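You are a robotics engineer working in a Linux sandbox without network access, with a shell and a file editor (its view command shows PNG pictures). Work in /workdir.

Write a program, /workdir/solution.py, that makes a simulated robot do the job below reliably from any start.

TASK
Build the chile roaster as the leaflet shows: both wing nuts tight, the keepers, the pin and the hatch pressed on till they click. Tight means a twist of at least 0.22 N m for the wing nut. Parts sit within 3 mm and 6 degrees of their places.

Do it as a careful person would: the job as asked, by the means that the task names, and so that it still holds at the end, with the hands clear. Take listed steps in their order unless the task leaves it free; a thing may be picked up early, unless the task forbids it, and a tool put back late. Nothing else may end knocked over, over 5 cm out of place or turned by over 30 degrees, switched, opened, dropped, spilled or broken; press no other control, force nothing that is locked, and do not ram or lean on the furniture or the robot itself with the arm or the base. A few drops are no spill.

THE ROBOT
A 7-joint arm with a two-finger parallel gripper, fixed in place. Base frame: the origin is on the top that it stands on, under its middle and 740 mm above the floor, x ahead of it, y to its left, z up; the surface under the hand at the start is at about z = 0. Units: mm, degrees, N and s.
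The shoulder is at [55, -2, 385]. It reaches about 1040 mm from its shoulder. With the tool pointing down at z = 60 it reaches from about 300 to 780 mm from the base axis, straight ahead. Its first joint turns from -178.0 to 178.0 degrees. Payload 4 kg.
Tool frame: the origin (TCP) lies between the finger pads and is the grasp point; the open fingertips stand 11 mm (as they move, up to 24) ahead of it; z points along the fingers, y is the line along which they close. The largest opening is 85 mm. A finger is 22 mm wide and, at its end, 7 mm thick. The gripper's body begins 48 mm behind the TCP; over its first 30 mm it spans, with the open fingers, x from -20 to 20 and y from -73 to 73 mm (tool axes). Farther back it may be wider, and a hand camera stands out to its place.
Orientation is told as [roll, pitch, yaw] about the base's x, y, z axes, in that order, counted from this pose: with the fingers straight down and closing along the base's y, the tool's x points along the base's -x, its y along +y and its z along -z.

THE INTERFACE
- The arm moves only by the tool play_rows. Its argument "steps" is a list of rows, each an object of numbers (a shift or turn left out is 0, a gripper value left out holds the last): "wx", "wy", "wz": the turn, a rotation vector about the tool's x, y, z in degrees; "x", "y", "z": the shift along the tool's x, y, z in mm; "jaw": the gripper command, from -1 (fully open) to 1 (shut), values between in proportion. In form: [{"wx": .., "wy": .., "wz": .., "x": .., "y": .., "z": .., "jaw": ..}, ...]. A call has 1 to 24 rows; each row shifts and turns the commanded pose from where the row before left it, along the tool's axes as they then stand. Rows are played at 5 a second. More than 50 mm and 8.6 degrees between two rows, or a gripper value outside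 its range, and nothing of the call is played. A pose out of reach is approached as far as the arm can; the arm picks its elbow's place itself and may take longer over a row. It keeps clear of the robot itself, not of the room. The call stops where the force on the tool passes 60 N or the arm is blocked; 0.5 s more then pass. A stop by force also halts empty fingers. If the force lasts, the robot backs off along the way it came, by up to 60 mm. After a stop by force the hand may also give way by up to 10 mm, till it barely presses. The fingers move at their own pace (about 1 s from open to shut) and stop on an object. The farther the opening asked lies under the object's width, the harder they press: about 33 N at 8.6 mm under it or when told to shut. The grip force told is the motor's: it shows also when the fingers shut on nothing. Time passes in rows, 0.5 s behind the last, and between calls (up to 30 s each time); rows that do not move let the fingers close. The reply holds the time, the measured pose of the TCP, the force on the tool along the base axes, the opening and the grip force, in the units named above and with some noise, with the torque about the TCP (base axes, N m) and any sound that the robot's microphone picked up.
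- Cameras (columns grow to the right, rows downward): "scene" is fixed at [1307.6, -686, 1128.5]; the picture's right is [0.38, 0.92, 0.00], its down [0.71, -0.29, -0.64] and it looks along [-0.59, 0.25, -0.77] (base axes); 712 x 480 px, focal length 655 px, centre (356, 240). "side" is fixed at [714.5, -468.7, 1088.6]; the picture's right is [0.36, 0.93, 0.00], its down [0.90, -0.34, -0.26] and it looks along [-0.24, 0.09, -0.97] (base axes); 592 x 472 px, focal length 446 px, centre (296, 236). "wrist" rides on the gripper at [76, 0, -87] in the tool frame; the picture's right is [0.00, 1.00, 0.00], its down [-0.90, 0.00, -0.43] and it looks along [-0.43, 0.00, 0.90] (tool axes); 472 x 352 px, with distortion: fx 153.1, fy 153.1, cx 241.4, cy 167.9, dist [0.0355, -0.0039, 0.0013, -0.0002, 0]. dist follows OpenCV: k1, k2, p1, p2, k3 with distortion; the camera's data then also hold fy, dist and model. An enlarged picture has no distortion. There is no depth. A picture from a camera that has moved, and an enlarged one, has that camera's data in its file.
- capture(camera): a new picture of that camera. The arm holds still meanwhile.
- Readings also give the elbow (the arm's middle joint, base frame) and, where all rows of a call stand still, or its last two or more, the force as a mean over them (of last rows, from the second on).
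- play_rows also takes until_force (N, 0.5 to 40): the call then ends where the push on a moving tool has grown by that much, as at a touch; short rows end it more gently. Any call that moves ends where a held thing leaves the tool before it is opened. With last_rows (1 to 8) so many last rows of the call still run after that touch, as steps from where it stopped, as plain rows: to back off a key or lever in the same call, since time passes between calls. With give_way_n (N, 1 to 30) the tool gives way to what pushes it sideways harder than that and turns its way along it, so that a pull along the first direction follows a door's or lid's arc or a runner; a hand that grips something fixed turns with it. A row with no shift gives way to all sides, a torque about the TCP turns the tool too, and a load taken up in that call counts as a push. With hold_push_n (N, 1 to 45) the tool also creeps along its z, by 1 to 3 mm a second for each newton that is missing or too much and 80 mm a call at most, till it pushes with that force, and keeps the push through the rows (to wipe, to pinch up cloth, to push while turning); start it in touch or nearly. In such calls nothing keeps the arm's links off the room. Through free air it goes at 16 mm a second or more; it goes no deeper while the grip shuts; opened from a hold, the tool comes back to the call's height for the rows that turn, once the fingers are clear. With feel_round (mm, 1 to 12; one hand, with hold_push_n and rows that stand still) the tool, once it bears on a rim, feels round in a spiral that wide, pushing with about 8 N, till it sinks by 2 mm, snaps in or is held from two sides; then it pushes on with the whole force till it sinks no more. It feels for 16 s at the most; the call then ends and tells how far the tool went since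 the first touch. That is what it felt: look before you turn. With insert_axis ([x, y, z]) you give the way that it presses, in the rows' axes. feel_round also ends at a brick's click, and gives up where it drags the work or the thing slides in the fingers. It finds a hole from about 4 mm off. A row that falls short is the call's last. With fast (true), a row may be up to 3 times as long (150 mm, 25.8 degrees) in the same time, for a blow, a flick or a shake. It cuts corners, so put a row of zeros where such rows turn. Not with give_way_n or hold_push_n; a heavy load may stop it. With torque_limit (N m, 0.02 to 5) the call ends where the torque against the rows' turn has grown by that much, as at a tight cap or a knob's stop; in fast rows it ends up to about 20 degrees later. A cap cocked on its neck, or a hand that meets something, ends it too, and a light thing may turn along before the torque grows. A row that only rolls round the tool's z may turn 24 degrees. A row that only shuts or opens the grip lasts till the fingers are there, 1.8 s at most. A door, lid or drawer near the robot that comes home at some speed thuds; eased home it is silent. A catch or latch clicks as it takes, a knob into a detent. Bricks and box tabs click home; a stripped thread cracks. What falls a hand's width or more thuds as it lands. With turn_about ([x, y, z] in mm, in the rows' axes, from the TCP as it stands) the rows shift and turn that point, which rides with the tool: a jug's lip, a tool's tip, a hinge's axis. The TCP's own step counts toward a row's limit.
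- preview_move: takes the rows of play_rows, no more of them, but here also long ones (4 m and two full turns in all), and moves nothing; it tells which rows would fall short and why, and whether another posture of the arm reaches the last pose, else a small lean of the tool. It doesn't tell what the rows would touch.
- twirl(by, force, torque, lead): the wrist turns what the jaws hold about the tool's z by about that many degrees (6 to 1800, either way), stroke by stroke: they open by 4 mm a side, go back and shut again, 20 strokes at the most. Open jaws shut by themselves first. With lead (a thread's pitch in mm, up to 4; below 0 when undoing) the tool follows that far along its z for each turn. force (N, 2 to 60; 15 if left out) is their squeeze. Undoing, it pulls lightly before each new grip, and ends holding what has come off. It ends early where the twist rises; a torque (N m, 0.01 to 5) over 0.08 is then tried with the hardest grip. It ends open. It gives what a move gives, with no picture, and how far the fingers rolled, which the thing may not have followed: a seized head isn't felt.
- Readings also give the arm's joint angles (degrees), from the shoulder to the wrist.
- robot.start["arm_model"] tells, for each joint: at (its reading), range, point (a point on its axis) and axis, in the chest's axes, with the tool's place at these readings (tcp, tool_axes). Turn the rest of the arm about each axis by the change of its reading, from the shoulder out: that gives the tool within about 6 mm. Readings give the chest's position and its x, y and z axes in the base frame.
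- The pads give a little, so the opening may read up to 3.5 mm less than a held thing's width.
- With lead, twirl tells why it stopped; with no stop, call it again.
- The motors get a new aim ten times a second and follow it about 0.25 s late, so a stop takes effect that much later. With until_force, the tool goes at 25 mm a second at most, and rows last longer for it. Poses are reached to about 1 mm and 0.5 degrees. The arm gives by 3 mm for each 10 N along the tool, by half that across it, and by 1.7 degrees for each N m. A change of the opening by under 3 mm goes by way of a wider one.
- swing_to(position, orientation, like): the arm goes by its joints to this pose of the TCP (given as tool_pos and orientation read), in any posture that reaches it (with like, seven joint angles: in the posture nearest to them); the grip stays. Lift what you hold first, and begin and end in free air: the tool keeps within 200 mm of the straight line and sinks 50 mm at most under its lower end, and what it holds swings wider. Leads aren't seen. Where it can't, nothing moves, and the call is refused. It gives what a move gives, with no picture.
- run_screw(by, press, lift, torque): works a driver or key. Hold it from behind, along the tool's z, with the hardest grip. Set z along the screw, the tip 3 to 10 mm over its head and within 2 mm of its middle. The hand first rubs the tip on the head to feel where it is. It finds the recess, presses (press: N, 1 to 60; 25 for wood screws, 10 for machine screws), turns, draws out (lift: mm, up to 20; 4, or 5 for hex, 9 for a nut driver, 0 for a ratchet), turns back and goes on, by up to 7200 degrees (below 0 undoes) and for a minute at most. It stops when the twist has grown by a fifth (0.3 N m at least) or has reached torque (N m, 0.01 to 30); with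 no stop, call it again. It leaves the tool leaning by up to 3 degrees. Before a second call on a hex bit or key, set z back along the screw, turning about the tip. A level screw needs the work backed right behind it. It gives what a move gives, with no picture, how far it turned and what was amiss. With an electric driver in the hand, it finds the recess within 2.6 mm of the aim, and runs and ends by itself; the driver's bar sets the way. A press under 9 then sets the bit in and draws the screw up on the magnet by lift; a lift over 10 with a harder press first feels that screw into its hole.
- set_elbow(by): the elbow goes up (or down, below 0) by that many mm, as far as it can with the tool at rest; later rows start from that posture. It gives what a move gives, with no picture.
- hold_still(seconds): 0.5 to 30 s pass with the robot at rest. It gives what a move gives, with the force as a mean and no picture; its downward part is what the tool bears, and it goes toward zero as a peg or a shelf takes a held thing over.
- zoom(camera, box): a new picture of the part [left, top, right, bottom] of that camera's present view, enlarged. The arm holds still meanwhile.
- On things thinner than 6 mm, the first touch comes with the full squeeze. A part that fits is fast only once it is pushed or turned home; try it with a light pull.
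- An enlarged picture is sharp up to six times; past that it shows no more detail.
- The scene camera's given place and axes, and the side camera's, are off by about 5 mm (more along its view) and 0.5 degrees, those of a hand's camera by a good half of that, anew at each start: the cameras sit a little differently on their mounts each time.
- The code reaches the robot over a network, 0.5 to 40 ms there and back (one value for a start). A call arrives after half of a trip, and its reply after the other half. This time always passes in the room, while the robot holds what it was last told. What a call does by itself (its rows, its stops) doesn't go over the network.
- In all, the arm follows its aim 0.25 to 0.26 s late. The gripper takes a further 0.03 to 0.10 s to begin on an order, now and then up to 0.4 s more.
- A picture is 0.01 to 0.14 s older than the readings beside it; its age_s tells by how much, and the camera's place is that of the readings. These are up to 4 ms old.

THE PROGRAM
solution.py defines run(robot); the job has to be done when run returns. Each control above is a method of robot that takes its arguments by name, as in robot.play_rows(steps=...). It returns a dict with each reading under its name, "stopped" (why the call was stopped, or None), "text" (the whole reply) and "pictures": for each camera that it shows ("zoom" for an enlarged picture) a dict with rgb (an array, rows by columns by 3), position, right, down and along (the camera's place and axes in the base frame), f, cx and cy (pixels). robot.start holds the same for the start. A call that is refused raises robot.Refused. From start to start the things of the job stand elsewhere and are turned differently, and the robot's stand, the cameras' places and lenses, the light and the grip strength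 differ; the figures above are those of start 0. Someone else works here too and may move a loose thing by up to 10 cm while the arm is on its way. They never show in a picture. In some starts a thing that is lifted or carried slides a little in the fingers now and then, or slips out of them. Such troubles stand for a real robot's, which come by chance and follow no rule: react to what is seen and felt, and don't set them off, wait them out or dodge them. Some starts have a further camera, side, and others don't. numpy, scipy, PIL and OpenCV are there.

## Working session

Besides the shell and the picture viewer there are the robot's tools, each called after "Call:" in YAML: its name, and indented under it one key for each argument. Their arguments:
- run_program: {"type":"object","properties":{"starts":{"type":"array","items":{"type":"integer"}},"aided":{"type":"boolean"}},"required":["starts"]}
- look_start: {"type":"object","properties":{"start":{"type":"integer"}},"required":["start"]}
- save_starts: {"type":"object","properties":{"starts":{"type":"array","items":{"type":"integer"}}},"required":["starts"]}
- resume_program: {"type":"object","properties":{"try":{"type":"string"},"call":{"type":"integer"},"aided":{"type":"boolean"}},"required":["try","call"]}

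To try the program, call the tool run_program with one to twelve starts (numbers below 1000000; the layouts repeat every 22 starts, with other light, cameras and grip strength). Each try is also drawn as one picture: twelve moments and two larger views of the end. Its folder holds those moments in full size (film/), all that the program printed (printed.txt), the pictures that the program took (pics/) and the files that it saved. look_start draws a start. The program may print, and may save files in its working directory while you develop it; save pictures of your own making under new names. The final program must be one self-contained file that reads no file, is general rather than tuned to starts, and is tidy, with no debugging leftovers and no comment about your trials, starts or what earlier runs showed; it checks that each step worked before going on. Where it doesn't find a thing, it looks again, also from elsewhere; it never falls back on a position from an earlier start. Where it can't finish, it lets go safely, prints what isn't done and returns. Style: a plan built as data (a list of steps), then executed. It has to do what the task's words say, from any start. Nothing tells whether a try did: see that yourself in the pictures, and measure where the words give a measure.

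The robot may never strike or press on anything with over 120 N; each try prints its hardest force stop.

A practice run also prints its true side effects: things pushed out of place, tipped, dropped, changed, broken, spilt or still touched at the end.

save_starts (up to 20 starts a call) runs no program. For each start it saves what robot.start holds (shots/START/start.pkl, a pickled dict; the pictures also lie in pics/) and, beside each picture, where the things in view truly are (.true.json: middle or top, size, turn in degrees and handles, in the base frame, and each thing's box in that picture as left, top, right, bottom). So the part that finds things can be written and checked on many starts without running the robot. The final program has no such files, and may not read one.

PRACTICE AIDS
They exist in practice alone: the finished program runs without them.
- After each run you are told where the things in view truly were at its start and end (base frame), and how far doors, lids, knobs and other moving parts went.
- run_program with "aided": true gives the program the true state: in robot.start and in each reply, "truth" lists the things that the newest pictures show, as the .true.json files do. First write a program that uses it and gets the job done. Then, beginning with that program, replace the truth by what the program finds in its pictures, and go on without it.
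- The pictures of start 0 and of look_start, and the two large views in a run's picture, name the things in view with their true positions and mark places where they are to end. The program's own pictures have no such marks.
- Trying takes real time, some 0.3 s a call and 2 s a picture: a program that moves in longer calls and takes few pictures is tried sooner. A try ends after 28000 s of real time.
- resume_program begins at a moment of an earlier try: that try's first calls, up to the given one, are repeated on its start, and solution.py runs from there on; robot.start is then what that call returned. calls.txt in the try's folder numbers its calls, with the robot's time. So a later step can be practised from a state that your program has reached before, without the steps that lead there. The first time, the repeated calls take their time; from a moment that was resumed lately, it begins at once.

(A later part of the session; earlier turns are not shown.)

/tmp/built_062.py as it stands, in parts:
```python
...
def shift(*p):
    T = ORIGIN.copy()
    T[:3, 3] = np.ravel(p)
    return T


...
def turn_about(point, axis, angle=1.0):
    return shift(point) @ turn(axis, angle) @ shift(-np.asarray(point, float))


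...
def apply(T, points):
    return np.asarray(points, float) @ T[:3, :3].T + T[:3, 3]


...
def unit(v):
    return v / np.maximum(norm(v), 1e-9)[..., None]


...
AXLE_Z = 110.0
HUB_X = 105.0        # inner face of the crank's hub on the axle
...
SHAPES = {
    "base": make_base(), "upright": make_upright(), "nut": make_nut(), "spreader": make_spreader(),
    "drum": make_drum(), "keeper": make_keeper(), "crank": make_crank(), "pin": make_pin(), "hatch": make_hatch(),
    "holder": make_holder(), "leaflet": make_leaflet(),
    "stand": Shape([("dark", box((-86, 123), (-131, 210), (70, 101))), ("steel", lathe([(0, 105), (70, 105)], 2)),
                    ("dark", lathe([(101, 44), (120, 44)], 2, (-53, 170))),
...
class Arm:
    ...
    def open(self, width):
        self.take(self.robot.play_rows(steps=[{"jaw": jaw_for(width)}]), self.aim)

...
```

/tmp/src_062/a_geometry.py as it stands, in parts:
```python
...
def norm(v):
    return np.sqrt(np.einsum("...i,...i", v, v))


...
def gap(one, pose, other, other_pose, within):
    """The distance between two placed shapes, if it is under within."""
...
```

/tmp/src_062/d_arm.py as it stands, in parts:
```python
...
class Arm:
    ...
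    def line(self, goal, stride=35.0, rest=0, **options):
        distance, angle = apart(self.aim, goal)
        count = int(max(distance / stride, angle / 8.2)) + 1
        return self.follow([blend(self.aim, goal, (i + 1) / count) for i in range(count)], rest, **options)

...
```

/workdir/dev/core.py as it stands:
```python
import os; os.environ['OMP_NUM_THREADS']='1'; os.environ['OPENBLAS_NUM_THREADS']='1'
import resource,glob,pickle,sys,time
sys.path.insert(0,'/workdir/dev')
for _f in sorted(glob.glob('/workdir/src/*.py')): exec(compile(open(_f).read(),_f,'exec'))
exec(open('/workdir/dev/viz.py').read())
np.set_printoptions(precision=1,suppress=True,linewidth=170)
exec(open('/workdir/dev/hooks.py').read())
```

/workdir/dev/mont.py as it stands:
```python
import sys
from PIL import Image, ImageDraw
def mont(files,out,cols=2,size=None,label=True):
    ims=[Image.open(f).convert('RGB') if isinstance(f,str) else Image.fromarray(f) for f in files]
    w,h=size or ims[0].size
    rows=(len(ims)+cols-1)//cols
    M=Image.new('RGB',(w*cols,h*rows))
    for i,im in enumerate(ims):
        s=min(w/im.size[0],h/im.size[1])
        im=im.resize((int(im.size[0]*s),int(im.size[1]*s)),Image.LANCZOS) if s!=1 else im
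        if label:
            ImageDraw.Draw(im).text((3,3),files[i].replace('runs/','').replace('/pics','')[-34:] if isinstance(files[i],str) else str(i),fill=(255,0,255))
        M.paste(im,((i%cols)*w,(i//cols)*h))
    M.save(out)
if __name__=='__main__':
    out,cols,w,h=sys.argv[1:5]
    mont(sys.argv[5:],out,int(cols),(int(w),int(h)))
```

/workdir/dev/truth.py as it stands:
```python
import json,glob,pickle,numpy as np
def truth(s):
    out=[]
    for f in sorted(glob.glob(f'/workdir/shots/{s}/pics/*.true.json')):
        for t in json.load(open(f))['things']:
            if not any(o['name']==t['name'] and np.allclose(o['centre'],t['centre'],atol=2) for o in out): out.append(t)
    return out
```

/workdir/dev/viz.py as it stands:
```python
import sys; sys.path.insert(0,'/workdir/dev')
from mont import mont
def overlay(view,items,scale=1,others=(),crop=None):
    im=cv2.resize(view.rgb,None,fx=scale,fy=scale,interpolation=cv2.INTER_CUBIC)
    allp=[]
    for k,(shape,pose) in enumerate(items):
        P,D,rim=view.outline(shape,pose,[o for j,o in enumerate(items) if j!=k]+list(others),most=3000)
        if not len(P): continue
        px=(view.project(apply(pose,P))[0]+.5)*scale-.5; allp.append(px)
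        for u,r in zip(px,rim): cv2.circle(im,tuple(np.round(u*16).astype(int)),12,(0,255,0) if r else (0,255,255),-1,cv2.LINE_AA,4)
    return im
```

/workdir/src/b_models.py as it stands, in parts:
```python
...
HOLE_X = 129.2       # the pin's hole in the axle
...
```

```bash
cd /workdir; ls runs/062_start270 runs/062_start270/film | head -30; cat > /tmp/t9.py <<'E'
exec(open('dev/core.py').read())
np.set_printoptions(precision=1,suppress=True,linewidth=150)
print({k:SHAPES[k].middle for k in ('crank','drum','pin','hatch','upright')}, SHAPES['crank'].low,SHAPES['crank'].high)
for sag in (0,4.5):
    print(sag,apply(shift(HUB_X,0,AXLE_Z)@turn_about((7.5,0,0),Y,sag),SHAPES['crank'].middle))
D={264:[(429,-298),(547,-295),(311,-301),(429,-297),(446,-297),(564,-292),(429,-301),(558,-295)],
265:[(481,257),(369,221),(593,293),(482,257),(464,251),(352,215),(481,256),(359,216)],
270:[(461,394),(344,382),(578,406),(461,394),(444,392),(328,380),(462,393),(333,380)],
271:[(528,-34),(440,45),(616,-114),(528,-34),(515,-23),(427,55),(529,-35),(432,51)],
273:[(169,513),(93,423),(245,603),(169,514),(158,500),(81,408),(169,513),(86,414)],
275:[(381,362),(264,371),(498,355),(382,363),(364,364),(246,369),(382,366),(253,371)],
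277:[(529,-40),(438,36),(619,-116),(529,-40),(515,-28),(425,48),(528,-40),(429,43)],
280:[(486,378),(368,377),(604,378),(486,378),(470,378),(352,377),(487,380),(358,379)],
130:[(436,-251),(553,-236),(319,-267),(436,-252),(452,-250),(571,-234),(435,-251),(563,-234)]}
for s,P in D.items():
    P=np.array(P,float); u=unit(P[1]-P[2]); R=np.array([u,[-u[1],u[0]]]); o=P[:4].mean(0)
    print(s,*[f'{n} {R@(p-o)}' for n,p in zip(('drum','crank','hatch','pin'),P[4:])])
E
python /tmp/t9.py; grep -h "^[0-9]* true" runs/061_start*/log.txt runs/059_start*/log.txt | cut -c1-90
```

```text
runs/062_start270:
calls.txt
film
film.png
pics
printed.txt
solution.py

runs/062_start270/film:
00_0s.png
01_58s.png
02_120s.png
03_172s.png
04_239s.png
05_332s.png
06_510s.png
07_713s.png
08_878s.png
09_1032s.png
10_1270s.png
11_1438s.png
{'crank': array([ 32.8,   0. , -24.1]), 'drum': array([17.8,  0. ,  0. ]), 'pin': array([ 0. ,  0. , 18.6]), 'hatch': array([ 0. ,  0. , 15.1]), 'upright': array([-7.9,  0. , 56. ])} [  0.  -11.  -59.1] [65.5 11.  11. ]
0 [137.8   0.   85.9]
4.5 [135.8   0.   84. ]
264 drum [17.   0.3] crank [135.1   2.3] hatch [-0.1 -3.2] pin [129.   -0.5]
265 drum [18.3  0.4] crank [135.9   0.4] hatch [0.5 0.9] pin [128.9   1.6]
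270 drum [17.1  0.3] crank [133.7   0.4] hatch [-0.9  1.1] pin [128.8   0.9]
271 drum [17.2  0.4] crank [134.8   1.5] hatch [-1.2 -0.1] pin [128.4   1.1]
273 drum [17.2  0.1] crank [137.2   0.7] hatch [0.2 0.2] pin [129.4   0.6]
275 drum [17.3 -0.1] crank [135.4   3. ] hatch [-0.5 -3.3] pin [128.5   0.5]
277 drum [18.2 -0.3] crank [136.   -0.7] hatch [0.6 0.5] pin [129.8   0.6]
280 drum [16.  -0.3] crank [134.    0.2] hatch [-1.  -2.2] pin [128.   -1.8]
130 drum [16.1 -0.6] crank [136.1  -0.4] hatch [-0.9  0.6] pin [128.2   0.7]
1721 true [-1.01 0.89 -0.88] [0.6 4.54 -0.56] -0.78 0.87 523
1472 true [0.14 -0.01 0.35] [-0.43 4.71 0.82] 0.57 0.92 485
1237 true [-0.42 0.14 -0.11] [-0.45 4.73 -0.13] -0.16 0.83 408
1770 true [-0.14 0.21 -0.55] [-0.08 4.16 1.95] -0.49 0.96 459
1242 true [0.34 0.32 -0.53] [0.03 4.12 0.8] -0.66 0.97 421
1374 true [-1.5 0 0.27] [0.33 4.61 1.27] -0.34 0.89 328
1470 true [-0.2 -0.16 -0.56] [-0.51 3.51 0.36] -1.15 0.87 634
1364 true [0.02 0.46 -0.31] [0.04 4.2 0.35] 1.1 0.96 368
1521 true [-2.28 0.6 -0.27] [-0.04 4.99 0.36] 1.22 0.94 497
1536 true [0.16 0.9 -0.61] [-0.42 4.84 0.03] 1.04 0.99 456
1238 true [0.58 0.74 -0.39] [-0.26 4.25 0.17] -1.73 0.93 742
1522 true [-0.85 0.1 0.76] [-0.68 4.7 0.09] 0.77 0.86 642
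1470 true [-0.25 -0.08 -0.46] [-0.25 3.88 -0.17] -0.92 0.92 776
1444 true [-2.39 -0.06 -0.14] [-0.41 4.91 0.05] 0.38 0.99 500
1460 true [-1.37 -0.52 -0.05] [-0.32 4.26 -0.01] 0.36 0.94 504
1695 true [-1.52 -0.01 -0.34] [-0.48 4.56 0.25] 0.64 0.85 814
1713 true [0.46 0.04 -0.73] [-0.26 4.07 -1.02] 2.21 0.87 709
1324 true [-1.96 -0.06 -0.39] [0.08 4.24 -0.05] -0.18 0.98 430
1343 true [-0.43 0.36 -0.33] [0.36 4.32 -1.05] -0.47 0.94 452
1870 true [1.28 -0.28 -0.51] [-0.11 2.98 -0.24] -0.54 0.89 667
```

View /workdir/runs/062_start270/film.png

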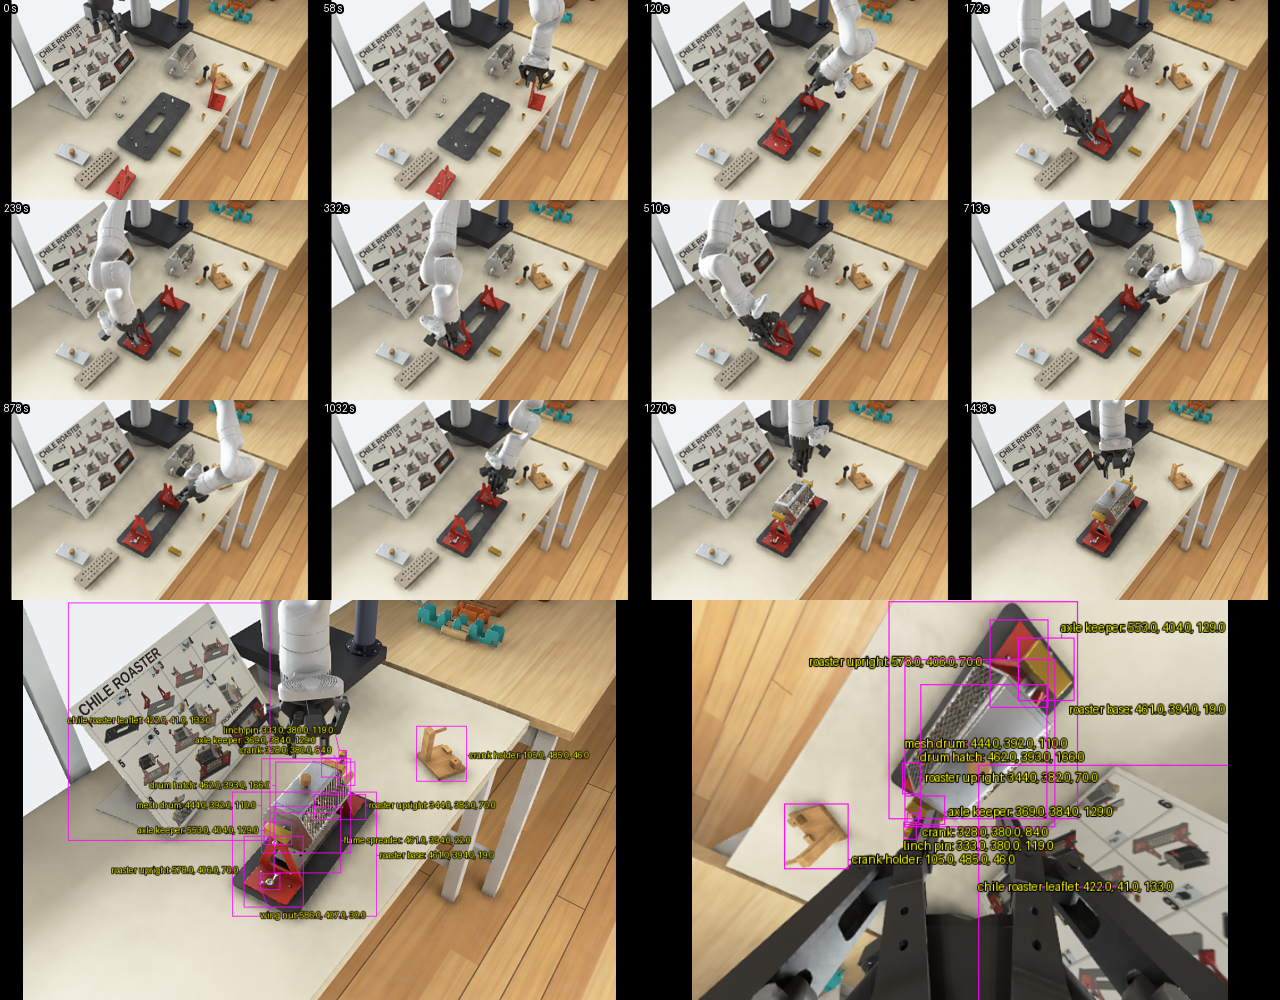

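```bash
cd /workdir && ls -t dev | head -80 | tr '\n' ' '; echo; ls pics | head -40 | tr '\n' ' '; echo; grep -l -i "hub" dev/*.py; grep -n "def make_drum" -A22 src/b_models.py; grep -n '"crank"' -A4 src/b_models.py; grep -n "def make_crank" -A10 src/b_models.py; cat dev/par.json | head -c 1500
```

```text
fuzz.py dry.py t_rests.py t_ik.py __pycache__ picof.py replay.py tumble.py t_keeper.py t_nutside2.py t_nutside.py t_c145b.py t_c145.py t_level.py hooks.py t_sw.py solution_dev.py build.py t_rough2.py t_rough.py t_wide.py t_cr.py t_z4.py t_z3.py t_z2.py t_z.py t_x.py t_near2.py t_near.py t_y.py lg.sh t_why.py t_first.py t_det2.py views.py core.py t_det.py sv.py t_fixed.py ed.py t_route.py t_wing3.py t_wing2.py x_nut.py t_wing.py leaf.py t_arm.py stand.py truth.py grip.py par.json par_out.json measure.py viz.py models_p.py tri.py data0.py lib0.py mont.py 
leaf.png leaf2.png m.png 
dev/t_cr.py
60:def make_drum():
61-    """Origin: the middle of the cage. The square end of the axle points along x."""
62-    hexagon = [(52.7 * np.cos(a), 52.7 * np.sin(a)) for a in np.radians(np.arange(0, 360, 60))]
63-    square = np.vstack([box((103, 135), (-4.1, 4.1), (-4.1, 4.1)), box([AXLE_END], (-3, 3), (-3, 3))])
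64-    pieces = [("mesh", prism(hexagon, 0, (-65, 65))), ("steel", square)]
65-    for s in (-1, 1):
66-        pieces.append(("steel", lathe([(s * 65, 7.9), (s * 88.7, 7.9)], 0)))
67-        pieces.append(("steel", lathe([(s * 88.7, 3.9), (s * 103.5, 3.9)], 0)))
68-    opening = [(-52.4, -19.1), (52.4, -19.1), (52.4, 19.1), (-52.4, 19.1)]
69-    return Shape(pieces, [flat(opening, 45.7), flat(circle(2.2, (HOLE_X, 0), 12), 4.1)], 3)
70-
71-
72-def make_keeper(detailed=False):
73-    """Origin: the middle of the face with the pocket. The pocket and the seam show only from near."""
74-    marks = [(prism([(-21, 6.1), (21, 6.1)], 0, [s * 7.6]), s * X) for s in (-1, 1)]
75-    marks.append((prism([(-3.4, -17.6), (3.4, -17.6), (3.4, 17.6), (-3.4, 17.6)], 2, [0]), -Z))
76-    return Shape([("gold", box((-7.6, 7.6), (-21.7, 21.7), (0, 17)))], marks * detailed, 1.5)
77-
78-
79-def make_crank():
80-    """Origin: the hub's inner face. The handle points along x and the arm hangs along -z."""
81-    bore = [(-5, -5), (5, -5), (5, 5), (-5, 5)]
82-    handle = [(14.8, 5.8), (22.2, 9.2), (59.2, 9.2), (64, 8.3), (65.5, 6.3)]
151:    "drum": make_drum(), "keeper": make_keeper(), "crank": make_crank(), "pin": make_pin(), "hatch": make_hatch(),
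152-    "holder": make_holder(), "leaflet": make_leaflet(),
153-    "stand": Shape([("dark", box((-86, 123), (-131, 210), (70, 101))), ("steel", lathe([(0, 105), (70, 105)], 2)),
154-                    ("dark", lathe([(101, 44), (120, 44)], 2, (-53, 170))),
155-                    ("dark", lathe([(120, 26), (900, 26)], 2, (-53, 170))),
79:def make_crank():
80-    """Origin: the hub's inner face. The handle points along x and the arm hangs along -z."""
81-    bore = [(-5, -5), (5, -5), (5, 5), (-5, 5)]
82-    handle = [(14.8, 5.8), (22.2, 9.2), (59.2, 9.2), (64, 8.3), (65.5, 6.3)]
83-    return Shape([("dark", lathe([(0, 10.1), (1, 11.1), (14, 11.1), (15, 10.1)], 0, n=20)),
84-                  ("dark", box((9.9, 14.8), (-6.8, 6.8), (-56.7, -8))),
85-                  ("wood", lathe(handle, 0, (0, -50), 20))],
86-                 [(prism(bore, 0, [0]), -X), (prism(bore, 0, [15]), X)], 2)
87-
88-
89-def make_pin():
{"base": {"hx": 154.937, "hy": 69.958, "rc": 14.627, "bot": 10.341, "top": 14.202, "rs": 2.82, "hs": 31.305, "xs": 126.024, "rp": 2.881, "hp": 38.364, "tp": 2.532, "rp2": 2.142, "xp": 63.976, "rd": 2.289, "hd": 22.39, "td": 4.847, "rd2": 1.605, "xd": 109.945, "yd": 29.978, "sx": 52.198, "sy": 18.163, "sr": 12.627}, "drum": {"R": 52.648, "hx": 64.965, "c0": 88.615, "c1": 88.578, "rc": 7.893, "ra": 3.86, "e0": 103.869, "s0": 103.066, "s1": 134.613, "e1": 139.144, "q": 4.065, "q1": 3.833, "ox": 52.392, "oy": 19.08, "rh": 2.188, "xh": 129.291}, "upright": {"x0": -35.866, "x1": -30.104, "x2": 20, "foot": 4.589, "w": 44.962, "neck": 16.8, "zn": 87.298, "za": 82.806, "wi": 27.501, "zb": 17.547, "zt": 73.976, "zs": 91.93, "H": 111.787, "mouth": 8.253, "slot": 4.725, "zm": 103.945, "rs": 3.574, "ra": 3.036, "rb": 3.004, "xd": -15.766, "yd": 30.042}, "spreader": {"hx": 74.783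, "hy": 26.8, "H": 15.986, "t": 2.248, "rp": 3.931, "xp": 64.07, "r": 2.95, "dx": 12.006, "dy": 13.998}, "holder": {"t": 10.997, "px0": -34.558, "px1": -21.235, "py": 19.953, "pw": 11.697, "rg": 4.158, "gx": 13.688, "gz": 80.221, "bx": 14.964, "by": -30.244, "bw": 8.79, "bz": 28.112, "rx0": 22.457, "rx1": 34.88, "rw": 11.54, "rz": 19.336, "rh": 2.158}, "hatch": {"hx": 57.878, "hy": 23.61, "z0": 7.47, "z1": 8.255, "rn": 4.864, "k0": 14.0, "r0": 7.0, "k1": 16.238, "r": 9.964, "k2": 28.243, "k3": 30.071, "r3": 8.473}, "keeper": {"hx": 7.507, "hy": 21.592, "H": 16.972}, "nut": {"r0": 7.737, "r1": 6.404, "h": 12.264, "r
```

```bash
cd /workdir && cat dev/leaf.py | head -30; ls runs | head -12; for d in runs/00[1-4]*; do echo $d $(ls $d/pics | grep -c png) $(ls $d | tr '\n' ' '); done; python -c "
from PIL import Image
for n in ('leaf','leaf2'): print(Image.open(f'pics/{n}.png').size)"
```

```text
exec(open('/workdir/dev/core.py').read())
from truth import truth
for s in (1,7,9,2):
    d=pickle.load(open(f'shots/{s}/start.pkl','rb')); T=true_things(truth(s))
    V=[View(d['pictures'][k],Camera(k,(1,)*6)) for k in('scene','side')]
    l=[t for t in T if t.kind=='leaflet'][0]; b=Body(l.shape,l.pose,(.01,.01,5,20,20,.01)); fit([b],V,reach=20); print(s,(inverse(l.pose)@b.pose)[:3,3],b.support)
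002_start0
003_start0
004_start10
004_start13
004_start16
004_start4
004_start5
004_start7
005_start0
006_start0
006_start1
007_start0
runs/002_start0 0 calls.txt film.png printed.txt solution.py
runs/003_start0 0 calls.txt film.png leaf.png leaf1.png leaf2.png leaf3.png leaf4.png p1.png p2.png p3.png p4.png p5.png p6.png printed.txt solution.py
runs/004_start10 0 calls.txt crank.png film.png leaf0.png leaf1.png leaf2.png leaf3.png leaf4.png leaf5.png linch_pin.png printed.txt solution.py
runs/004_start13 0 calls.txt crank.png film.png linch_pin.png printed.txt solution.py
runs/004_start16 0 calls.txt crank.png film.png linch_pin.png printed.txt solution.py
runs/004_start4 0 calls.txt crank.png film.png linch_pin.png printed.txt solution.py
runs/004_start5 0 calls.txt crank.png film.png linch_pin.png printed.txt solution.py
runs/004_start7 0 calls.txt crank.png film.png linch_pin.png printed.txt solution.py
(1424, 720)
(1416, 704)ls: cannot access 'runs/002_start0/pics': No such file or directory
ls: cannot access 'runs/003_start0/pics': No such file or directory
ls: cannot access 'runs/004_start10/pics': No such file or directory
ls: cannot access 'runs/004_start13/pics': No such file or directory
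ls: cannot access 'runs/004_start16/pics': No such file or directory
ls: cannot access 'runs/004_start4/pics': No such file or directory
ls: cannot access 'runs/004_start5/pics': No such file or directory
ls: cannot access 'runs/004_start7/pics': No such file or directory
```

View /workdir/pics/leaf2.png

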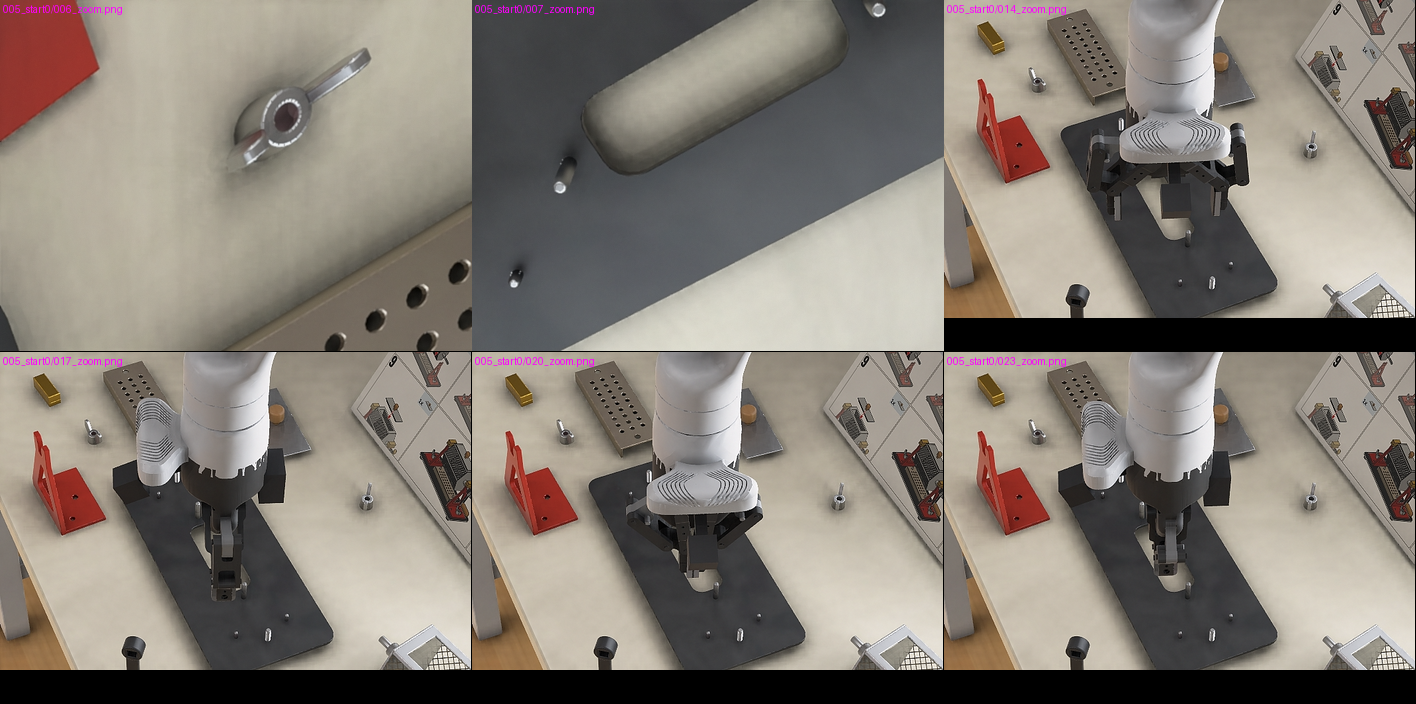

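```bash
cd /workdir && python dev/mont.py /tmp/m.jpg 4 354 264 runs/004_start10/leaf*.png runs/003_start0/p*.png; python -c "
from PIL import Image;import glob
print([Image.open(p).size for p in sorted(glob.glob('runs/004_start10/leaf*.png')+glob.glob('runs/003_start0/[lp]*.png'))])"; ls runs/00[5-9]* -d; for d in runs/00[5-9]*; do ls $d | tr '\n' ' '; echo; done
```

```text
[(712, 480), (712, 480), (712, 480), (712, 480), (712, 480), (712, 480), (712, 480), (712, 480), (712, 480), (712, 480), (712, 480), (712, 480), (712, 480), (712, 480), (712, 480), (712, 480), (712, 480)]
runs/005_start0
runs/006_start0
runs/006_start1
runs/007_start0
runs/007_start10
runs/008_start1
runs/008_start9
runs/009_start1
runs/009_start9
calls.txt film.png printed.txt solution.py 
calls.txt film.png printed.txt shots.pkl solution.py 
calls.txt film.png printed.txt shots.pkl solution.py 
calls.txt film.png printed.txt shots.pkl solution.py 
calls.txt film.png printed.txt solution.py 
calls.txt film.png printed.txt solution.py 
calls.txt film.png printed.txt solution.py 
calls.txt film.png printed.txt solution.py 
calls.txt film.png printed.txt solution.py 
```

View /tmp/m.jpg

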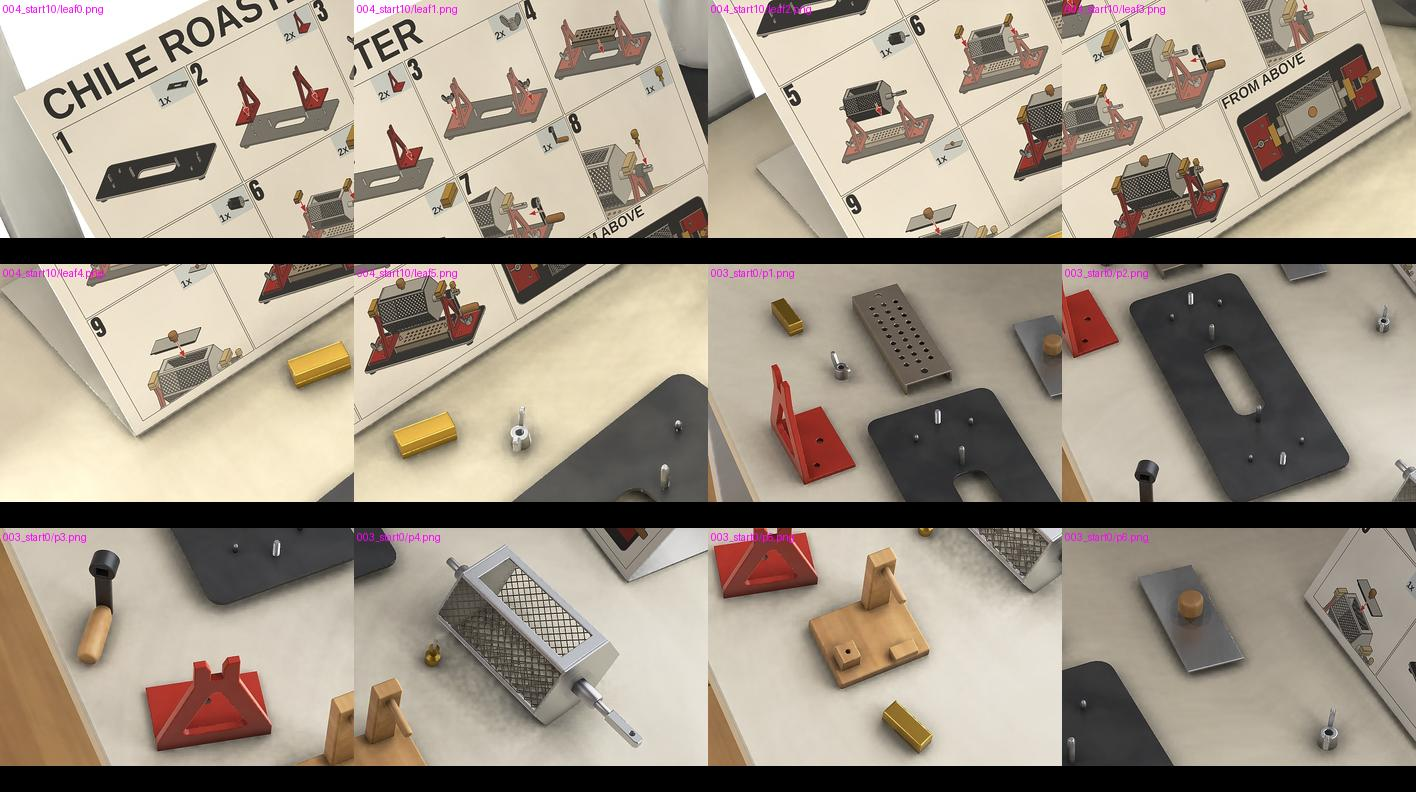

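```bash
cd /workdir && cat > /tmp/t10.py <<'E'
import cv2,numpy as np
from scipy.optimize import least_squares
im=cv2.imread('runs/004_start10/leaf3.png'); S=4
big=cv2.resize(im,None,fx=S,fy=S,interpolation=cv2.INTER_CUBIC); g=cv2.cvtColor(big,cv2.COLOR_BGR2GRAY)
m=cv2.morphologyEx((g<125).astype(np.uint8),cv2.MORPH_OPEN,np.ones((11,11),np.uint8))
cs=cv2.findContours(m,cv2.RETR_EXTERNAL,cv2.CHAIN_APPROX_NONE)[0]
c=[c for c in cs if cv2.pointPolygonTest(c,(500*S,225*S),False)>0][0][:,0].astype(float)
src=np.float32([[343,226],[620,78],[660,214],[400,372]])*S; dst=np.float32([[-155,-70],[155,-70],[155,70],[-155,70]])
def H(p): return cv2.findHomography(p.reshape(4,2),dst.astype(float))[0]
def res(p):
    q=cv2.perspectiveTransform(c[None],H(p))[0]; d=np.abs(q)-(140.4,55.4)
    return np.linalg.norm(np.maximum(d,0),axis=1)+np.minimum(d.max(1),0)-14.6
r=least_squares(res,src.ravel().astype(float),loss='cauchy',f_scale=0.5,diff_step=1e-3); print(np.median(np.abs(r.fun)))
def view(x0,x1,k=8):
    A=np.array([[k,0,-x0*k],[0,k,30*k],[0,0,1.]]); o=cv2.warpPerspective(big,A@H(r.x),((x1-x0)*k,60*k),flags=cv2.INTER_CUBIC)
    o=(255*(o/255)**0.6).astype(np.uint8)
    for x in range(x0,x1,5):
        cv2.line(o,((x-x0)*k,0),((x-x0)*k,130 if x%10==0 else 100),(255,255,0),1)
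        if x%10==0: cv2.putText(o,str(x),((x-x0)*k+2,14),0,.45,(255,255,0))
    return o
cv2.imwrite('/tmp/m.jpg',np.vstack([view(30,190),view(-160,0)]))
A=np.array([[1,0,0],[0,1,30],[0,0,1.]]); o=cv2.warpPerspective(big,A@H(r.x),(190,60),flags=cv2.INTER_CUBIC).astype(float)
for x in range(82,140,2): print(x,o[21:24,x].mean(0).round(),o[28:33,x].mean(0).round(),o[37:40,x].mean(0).round())
E
python /tmp/t10.py
```

```text
0.09685270987043282
82 [ 93. 102. 108.] [128. 143. 151.] [ 84.  94. 100.]
84 [ 97. 107. 113.] [144. 158. 166.] [ 88.  98. 104.]
86 [ 68.  91. 105.] [11. 36. 51.] [35. 59. 75.]
88 [ 71. 130. 166.] [ 73. 133. 169.] [ 74. 134. 170.]
90 [ 52. 120. 160.] [ 52. 120. 160.] [ 53. 121. 160.]
92 [ 52. 120. 160.] [ 52. 120. 159.] [ 55. 121. 162.]
94 [ 52. 120. 160.] [ 52. 121. 160.] [ 54. 121. 162.]
96 [ 53. 121. 161.] [ 52. 120. 159.] [ 53. 121. 160.]
98 [ 53. 121. 160.] [ 52. 120. 159.] [ 53. 121. 159.]
100 [ 72. 120. 152.] [ 72. 121. 150.] [ 75. 124. 155.]
102 [25. 37. 79.] [ 75.  91. 100.] [27. 39. 83.]
104 [ 44.  51. 104.] [32. 39. 44.] [ 45.  52. 102.]
106 [128. 135. 152.] [150. 160. 166.] [147. 157. 170.]
108 [36. 41. 45.] [35. 40. 44.] [34. 40. 43.]
110 [44. 48. 51.] [45. 49. 52.] [44. 49. 51.]
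112 [44. 48. 52.] [45. 49. 51.] [44. 48. 51.]
114 [44. 48. 51.] [45. 49. 51.] [43. 47. 50.]
116 [45. 49. 52.] [44. 49. 52.] [44. 49. 51.]
118 [37. 42. 46.] [38. 43. 46.] [37. 43. 45.]
120 [122. 132. 142.] [124. 135. 140.] [131. 143. 152.]
122 [ 71.  82. 123.] [123. 140. 149.] [ 63.  75. 108.]
124 [ 39.  49. 105.] [ 47.  88. 113.] [ 47.  60. 100.]
126 [ 45.  56. 101.] [ 58. 123. 162.] [42. 57. 87.]
128 [47. 61. 96.] [ 52. 118. 159.] [41. 62. 88.]
130 [41. 58. 91.] [ 52. 118. 157.] [35. 60. 88.]
132 [44. 62. 97.] [ 51. 118. 159.] [40. 65. 97.]
134 [ 45.  64. 100.] [ 64. 126. 163.] [ 60.  87. 120.]
136 [42. 62. 99.] [21. 50. 69.] [ 62.  90. 126.]
138 [ 45.  66. 103.] [127. 139. 148.] [ 63.  92. 129.]
```

View /tmp/m.jpg

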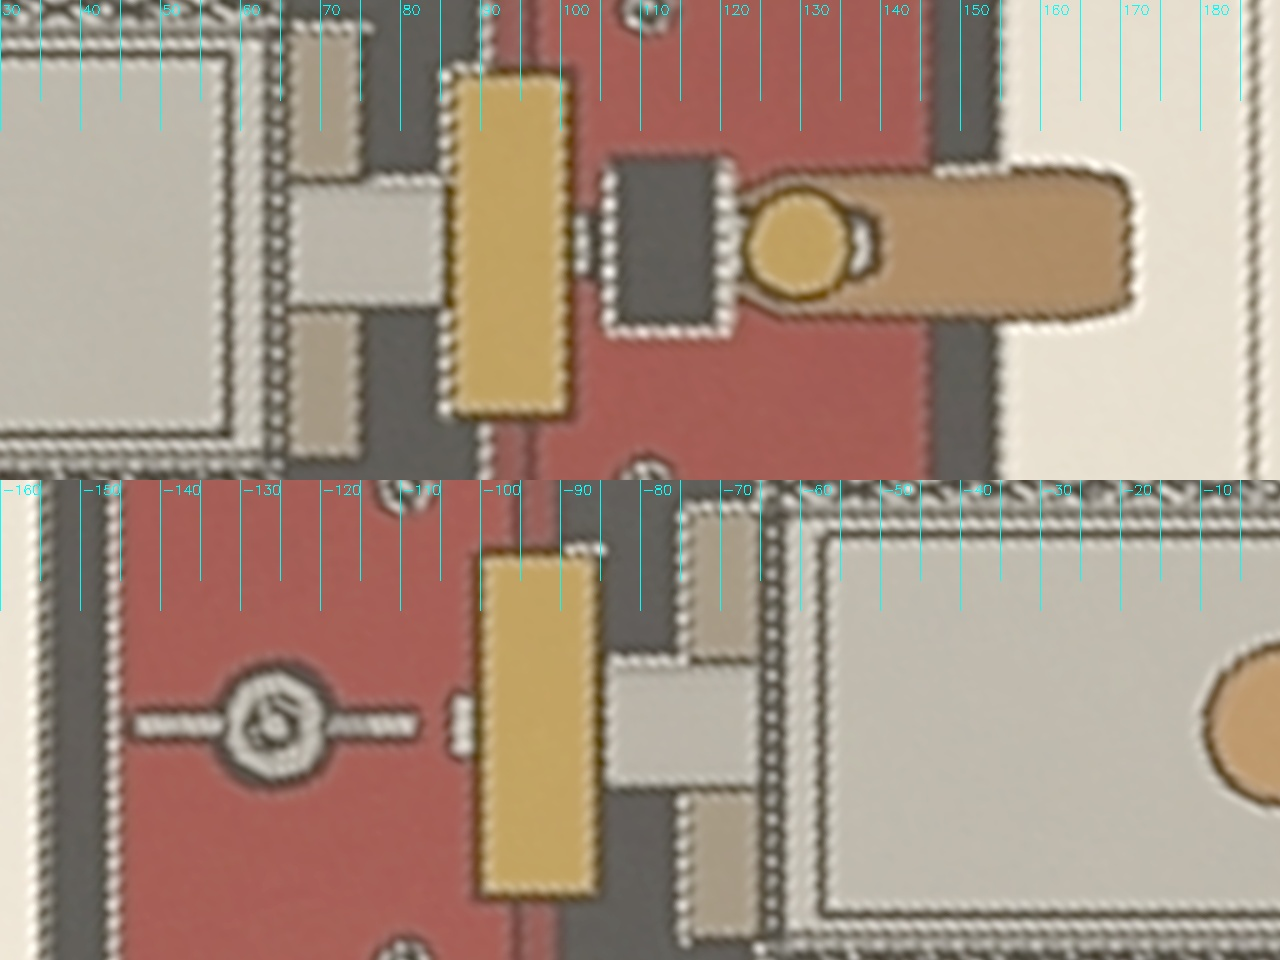

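```bash
cd /workdir && grep -n "def make_pin" -A6 src/b_models.py; grep -n "HUB_X" src/*.py; cat > /tmp/t11.py <<'E'
exec(open('dev/core.py').read())
for x in (105,106.2,107.5,108.5):
    C=shift(x,0,-0.4)@turn_about((7.5,0,0),Y,4.5)
    print(x,[round(gap(SHAPES['pin'],shift(HOLE_X,0,-9.9+up),SHAPES['crank'],C,10),1) for up in (-1,0,5,10)])
E
python /tmp/t11.py
```

```text
89:def make_pin():
90-    """Origin: the tip. The head is up."""
91-    return Shape([("steel", lathe([(0, 1.1), (1.5, 1.7), (14, 1.7)], 2, n=12)),
92-                  ("gold", lathe([(14, 4.8), (15, 4.8), (17, 3.4)], 2)),
93-                  ("gold", lathe([(17, 3.4), (22.5, 3.4)], 2)),
94-                  ("gold", lathe([(22.5, 3.4), (26.2, 6.9), (35.7, 6.9), (37.2, 6)], 2, n=20))], step=1.2)
95-
src/b_models.py:14:HUB_X = 105.0        # inner face of the crank's hub on the axle
src/j_plan.py:96:    Fit("crank", "crank", "drum", shift(HUB_X, 0, 0), 35, along=-X, slides=True),
105 [np.float32(4.1), np.float32(4.0), np.float32(3.6), np.float32(4.7)]
106.2 [np.float32(2.9), np.float32(2.8), np.float32(2.5), np.float32(4.1)]
107.5 [np.float32(1.6), np.float32(1.5), np.float32(1.2), np.float32(4.1)]
108.5 [np.float32(0.6), np.float32(0.5), np.float32(0.3), np.float32(3.2)]
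```

```bash
cd /workdir; cmp solution.py /tmp/built_063.py && echo same; wc -l solution.py
```

```text
same
2672 solution.py
```

```bash
cd /workdir; cmp solution.py /tmp/built_063.py && echo same; ls -t | head; ls -t runs 2>/dev/null | head -5
```

```text
same
solution.py
runs
src
dev
shots
pics
start0
062_start130
062_start280
062_start264
062_start265
062_start270
```

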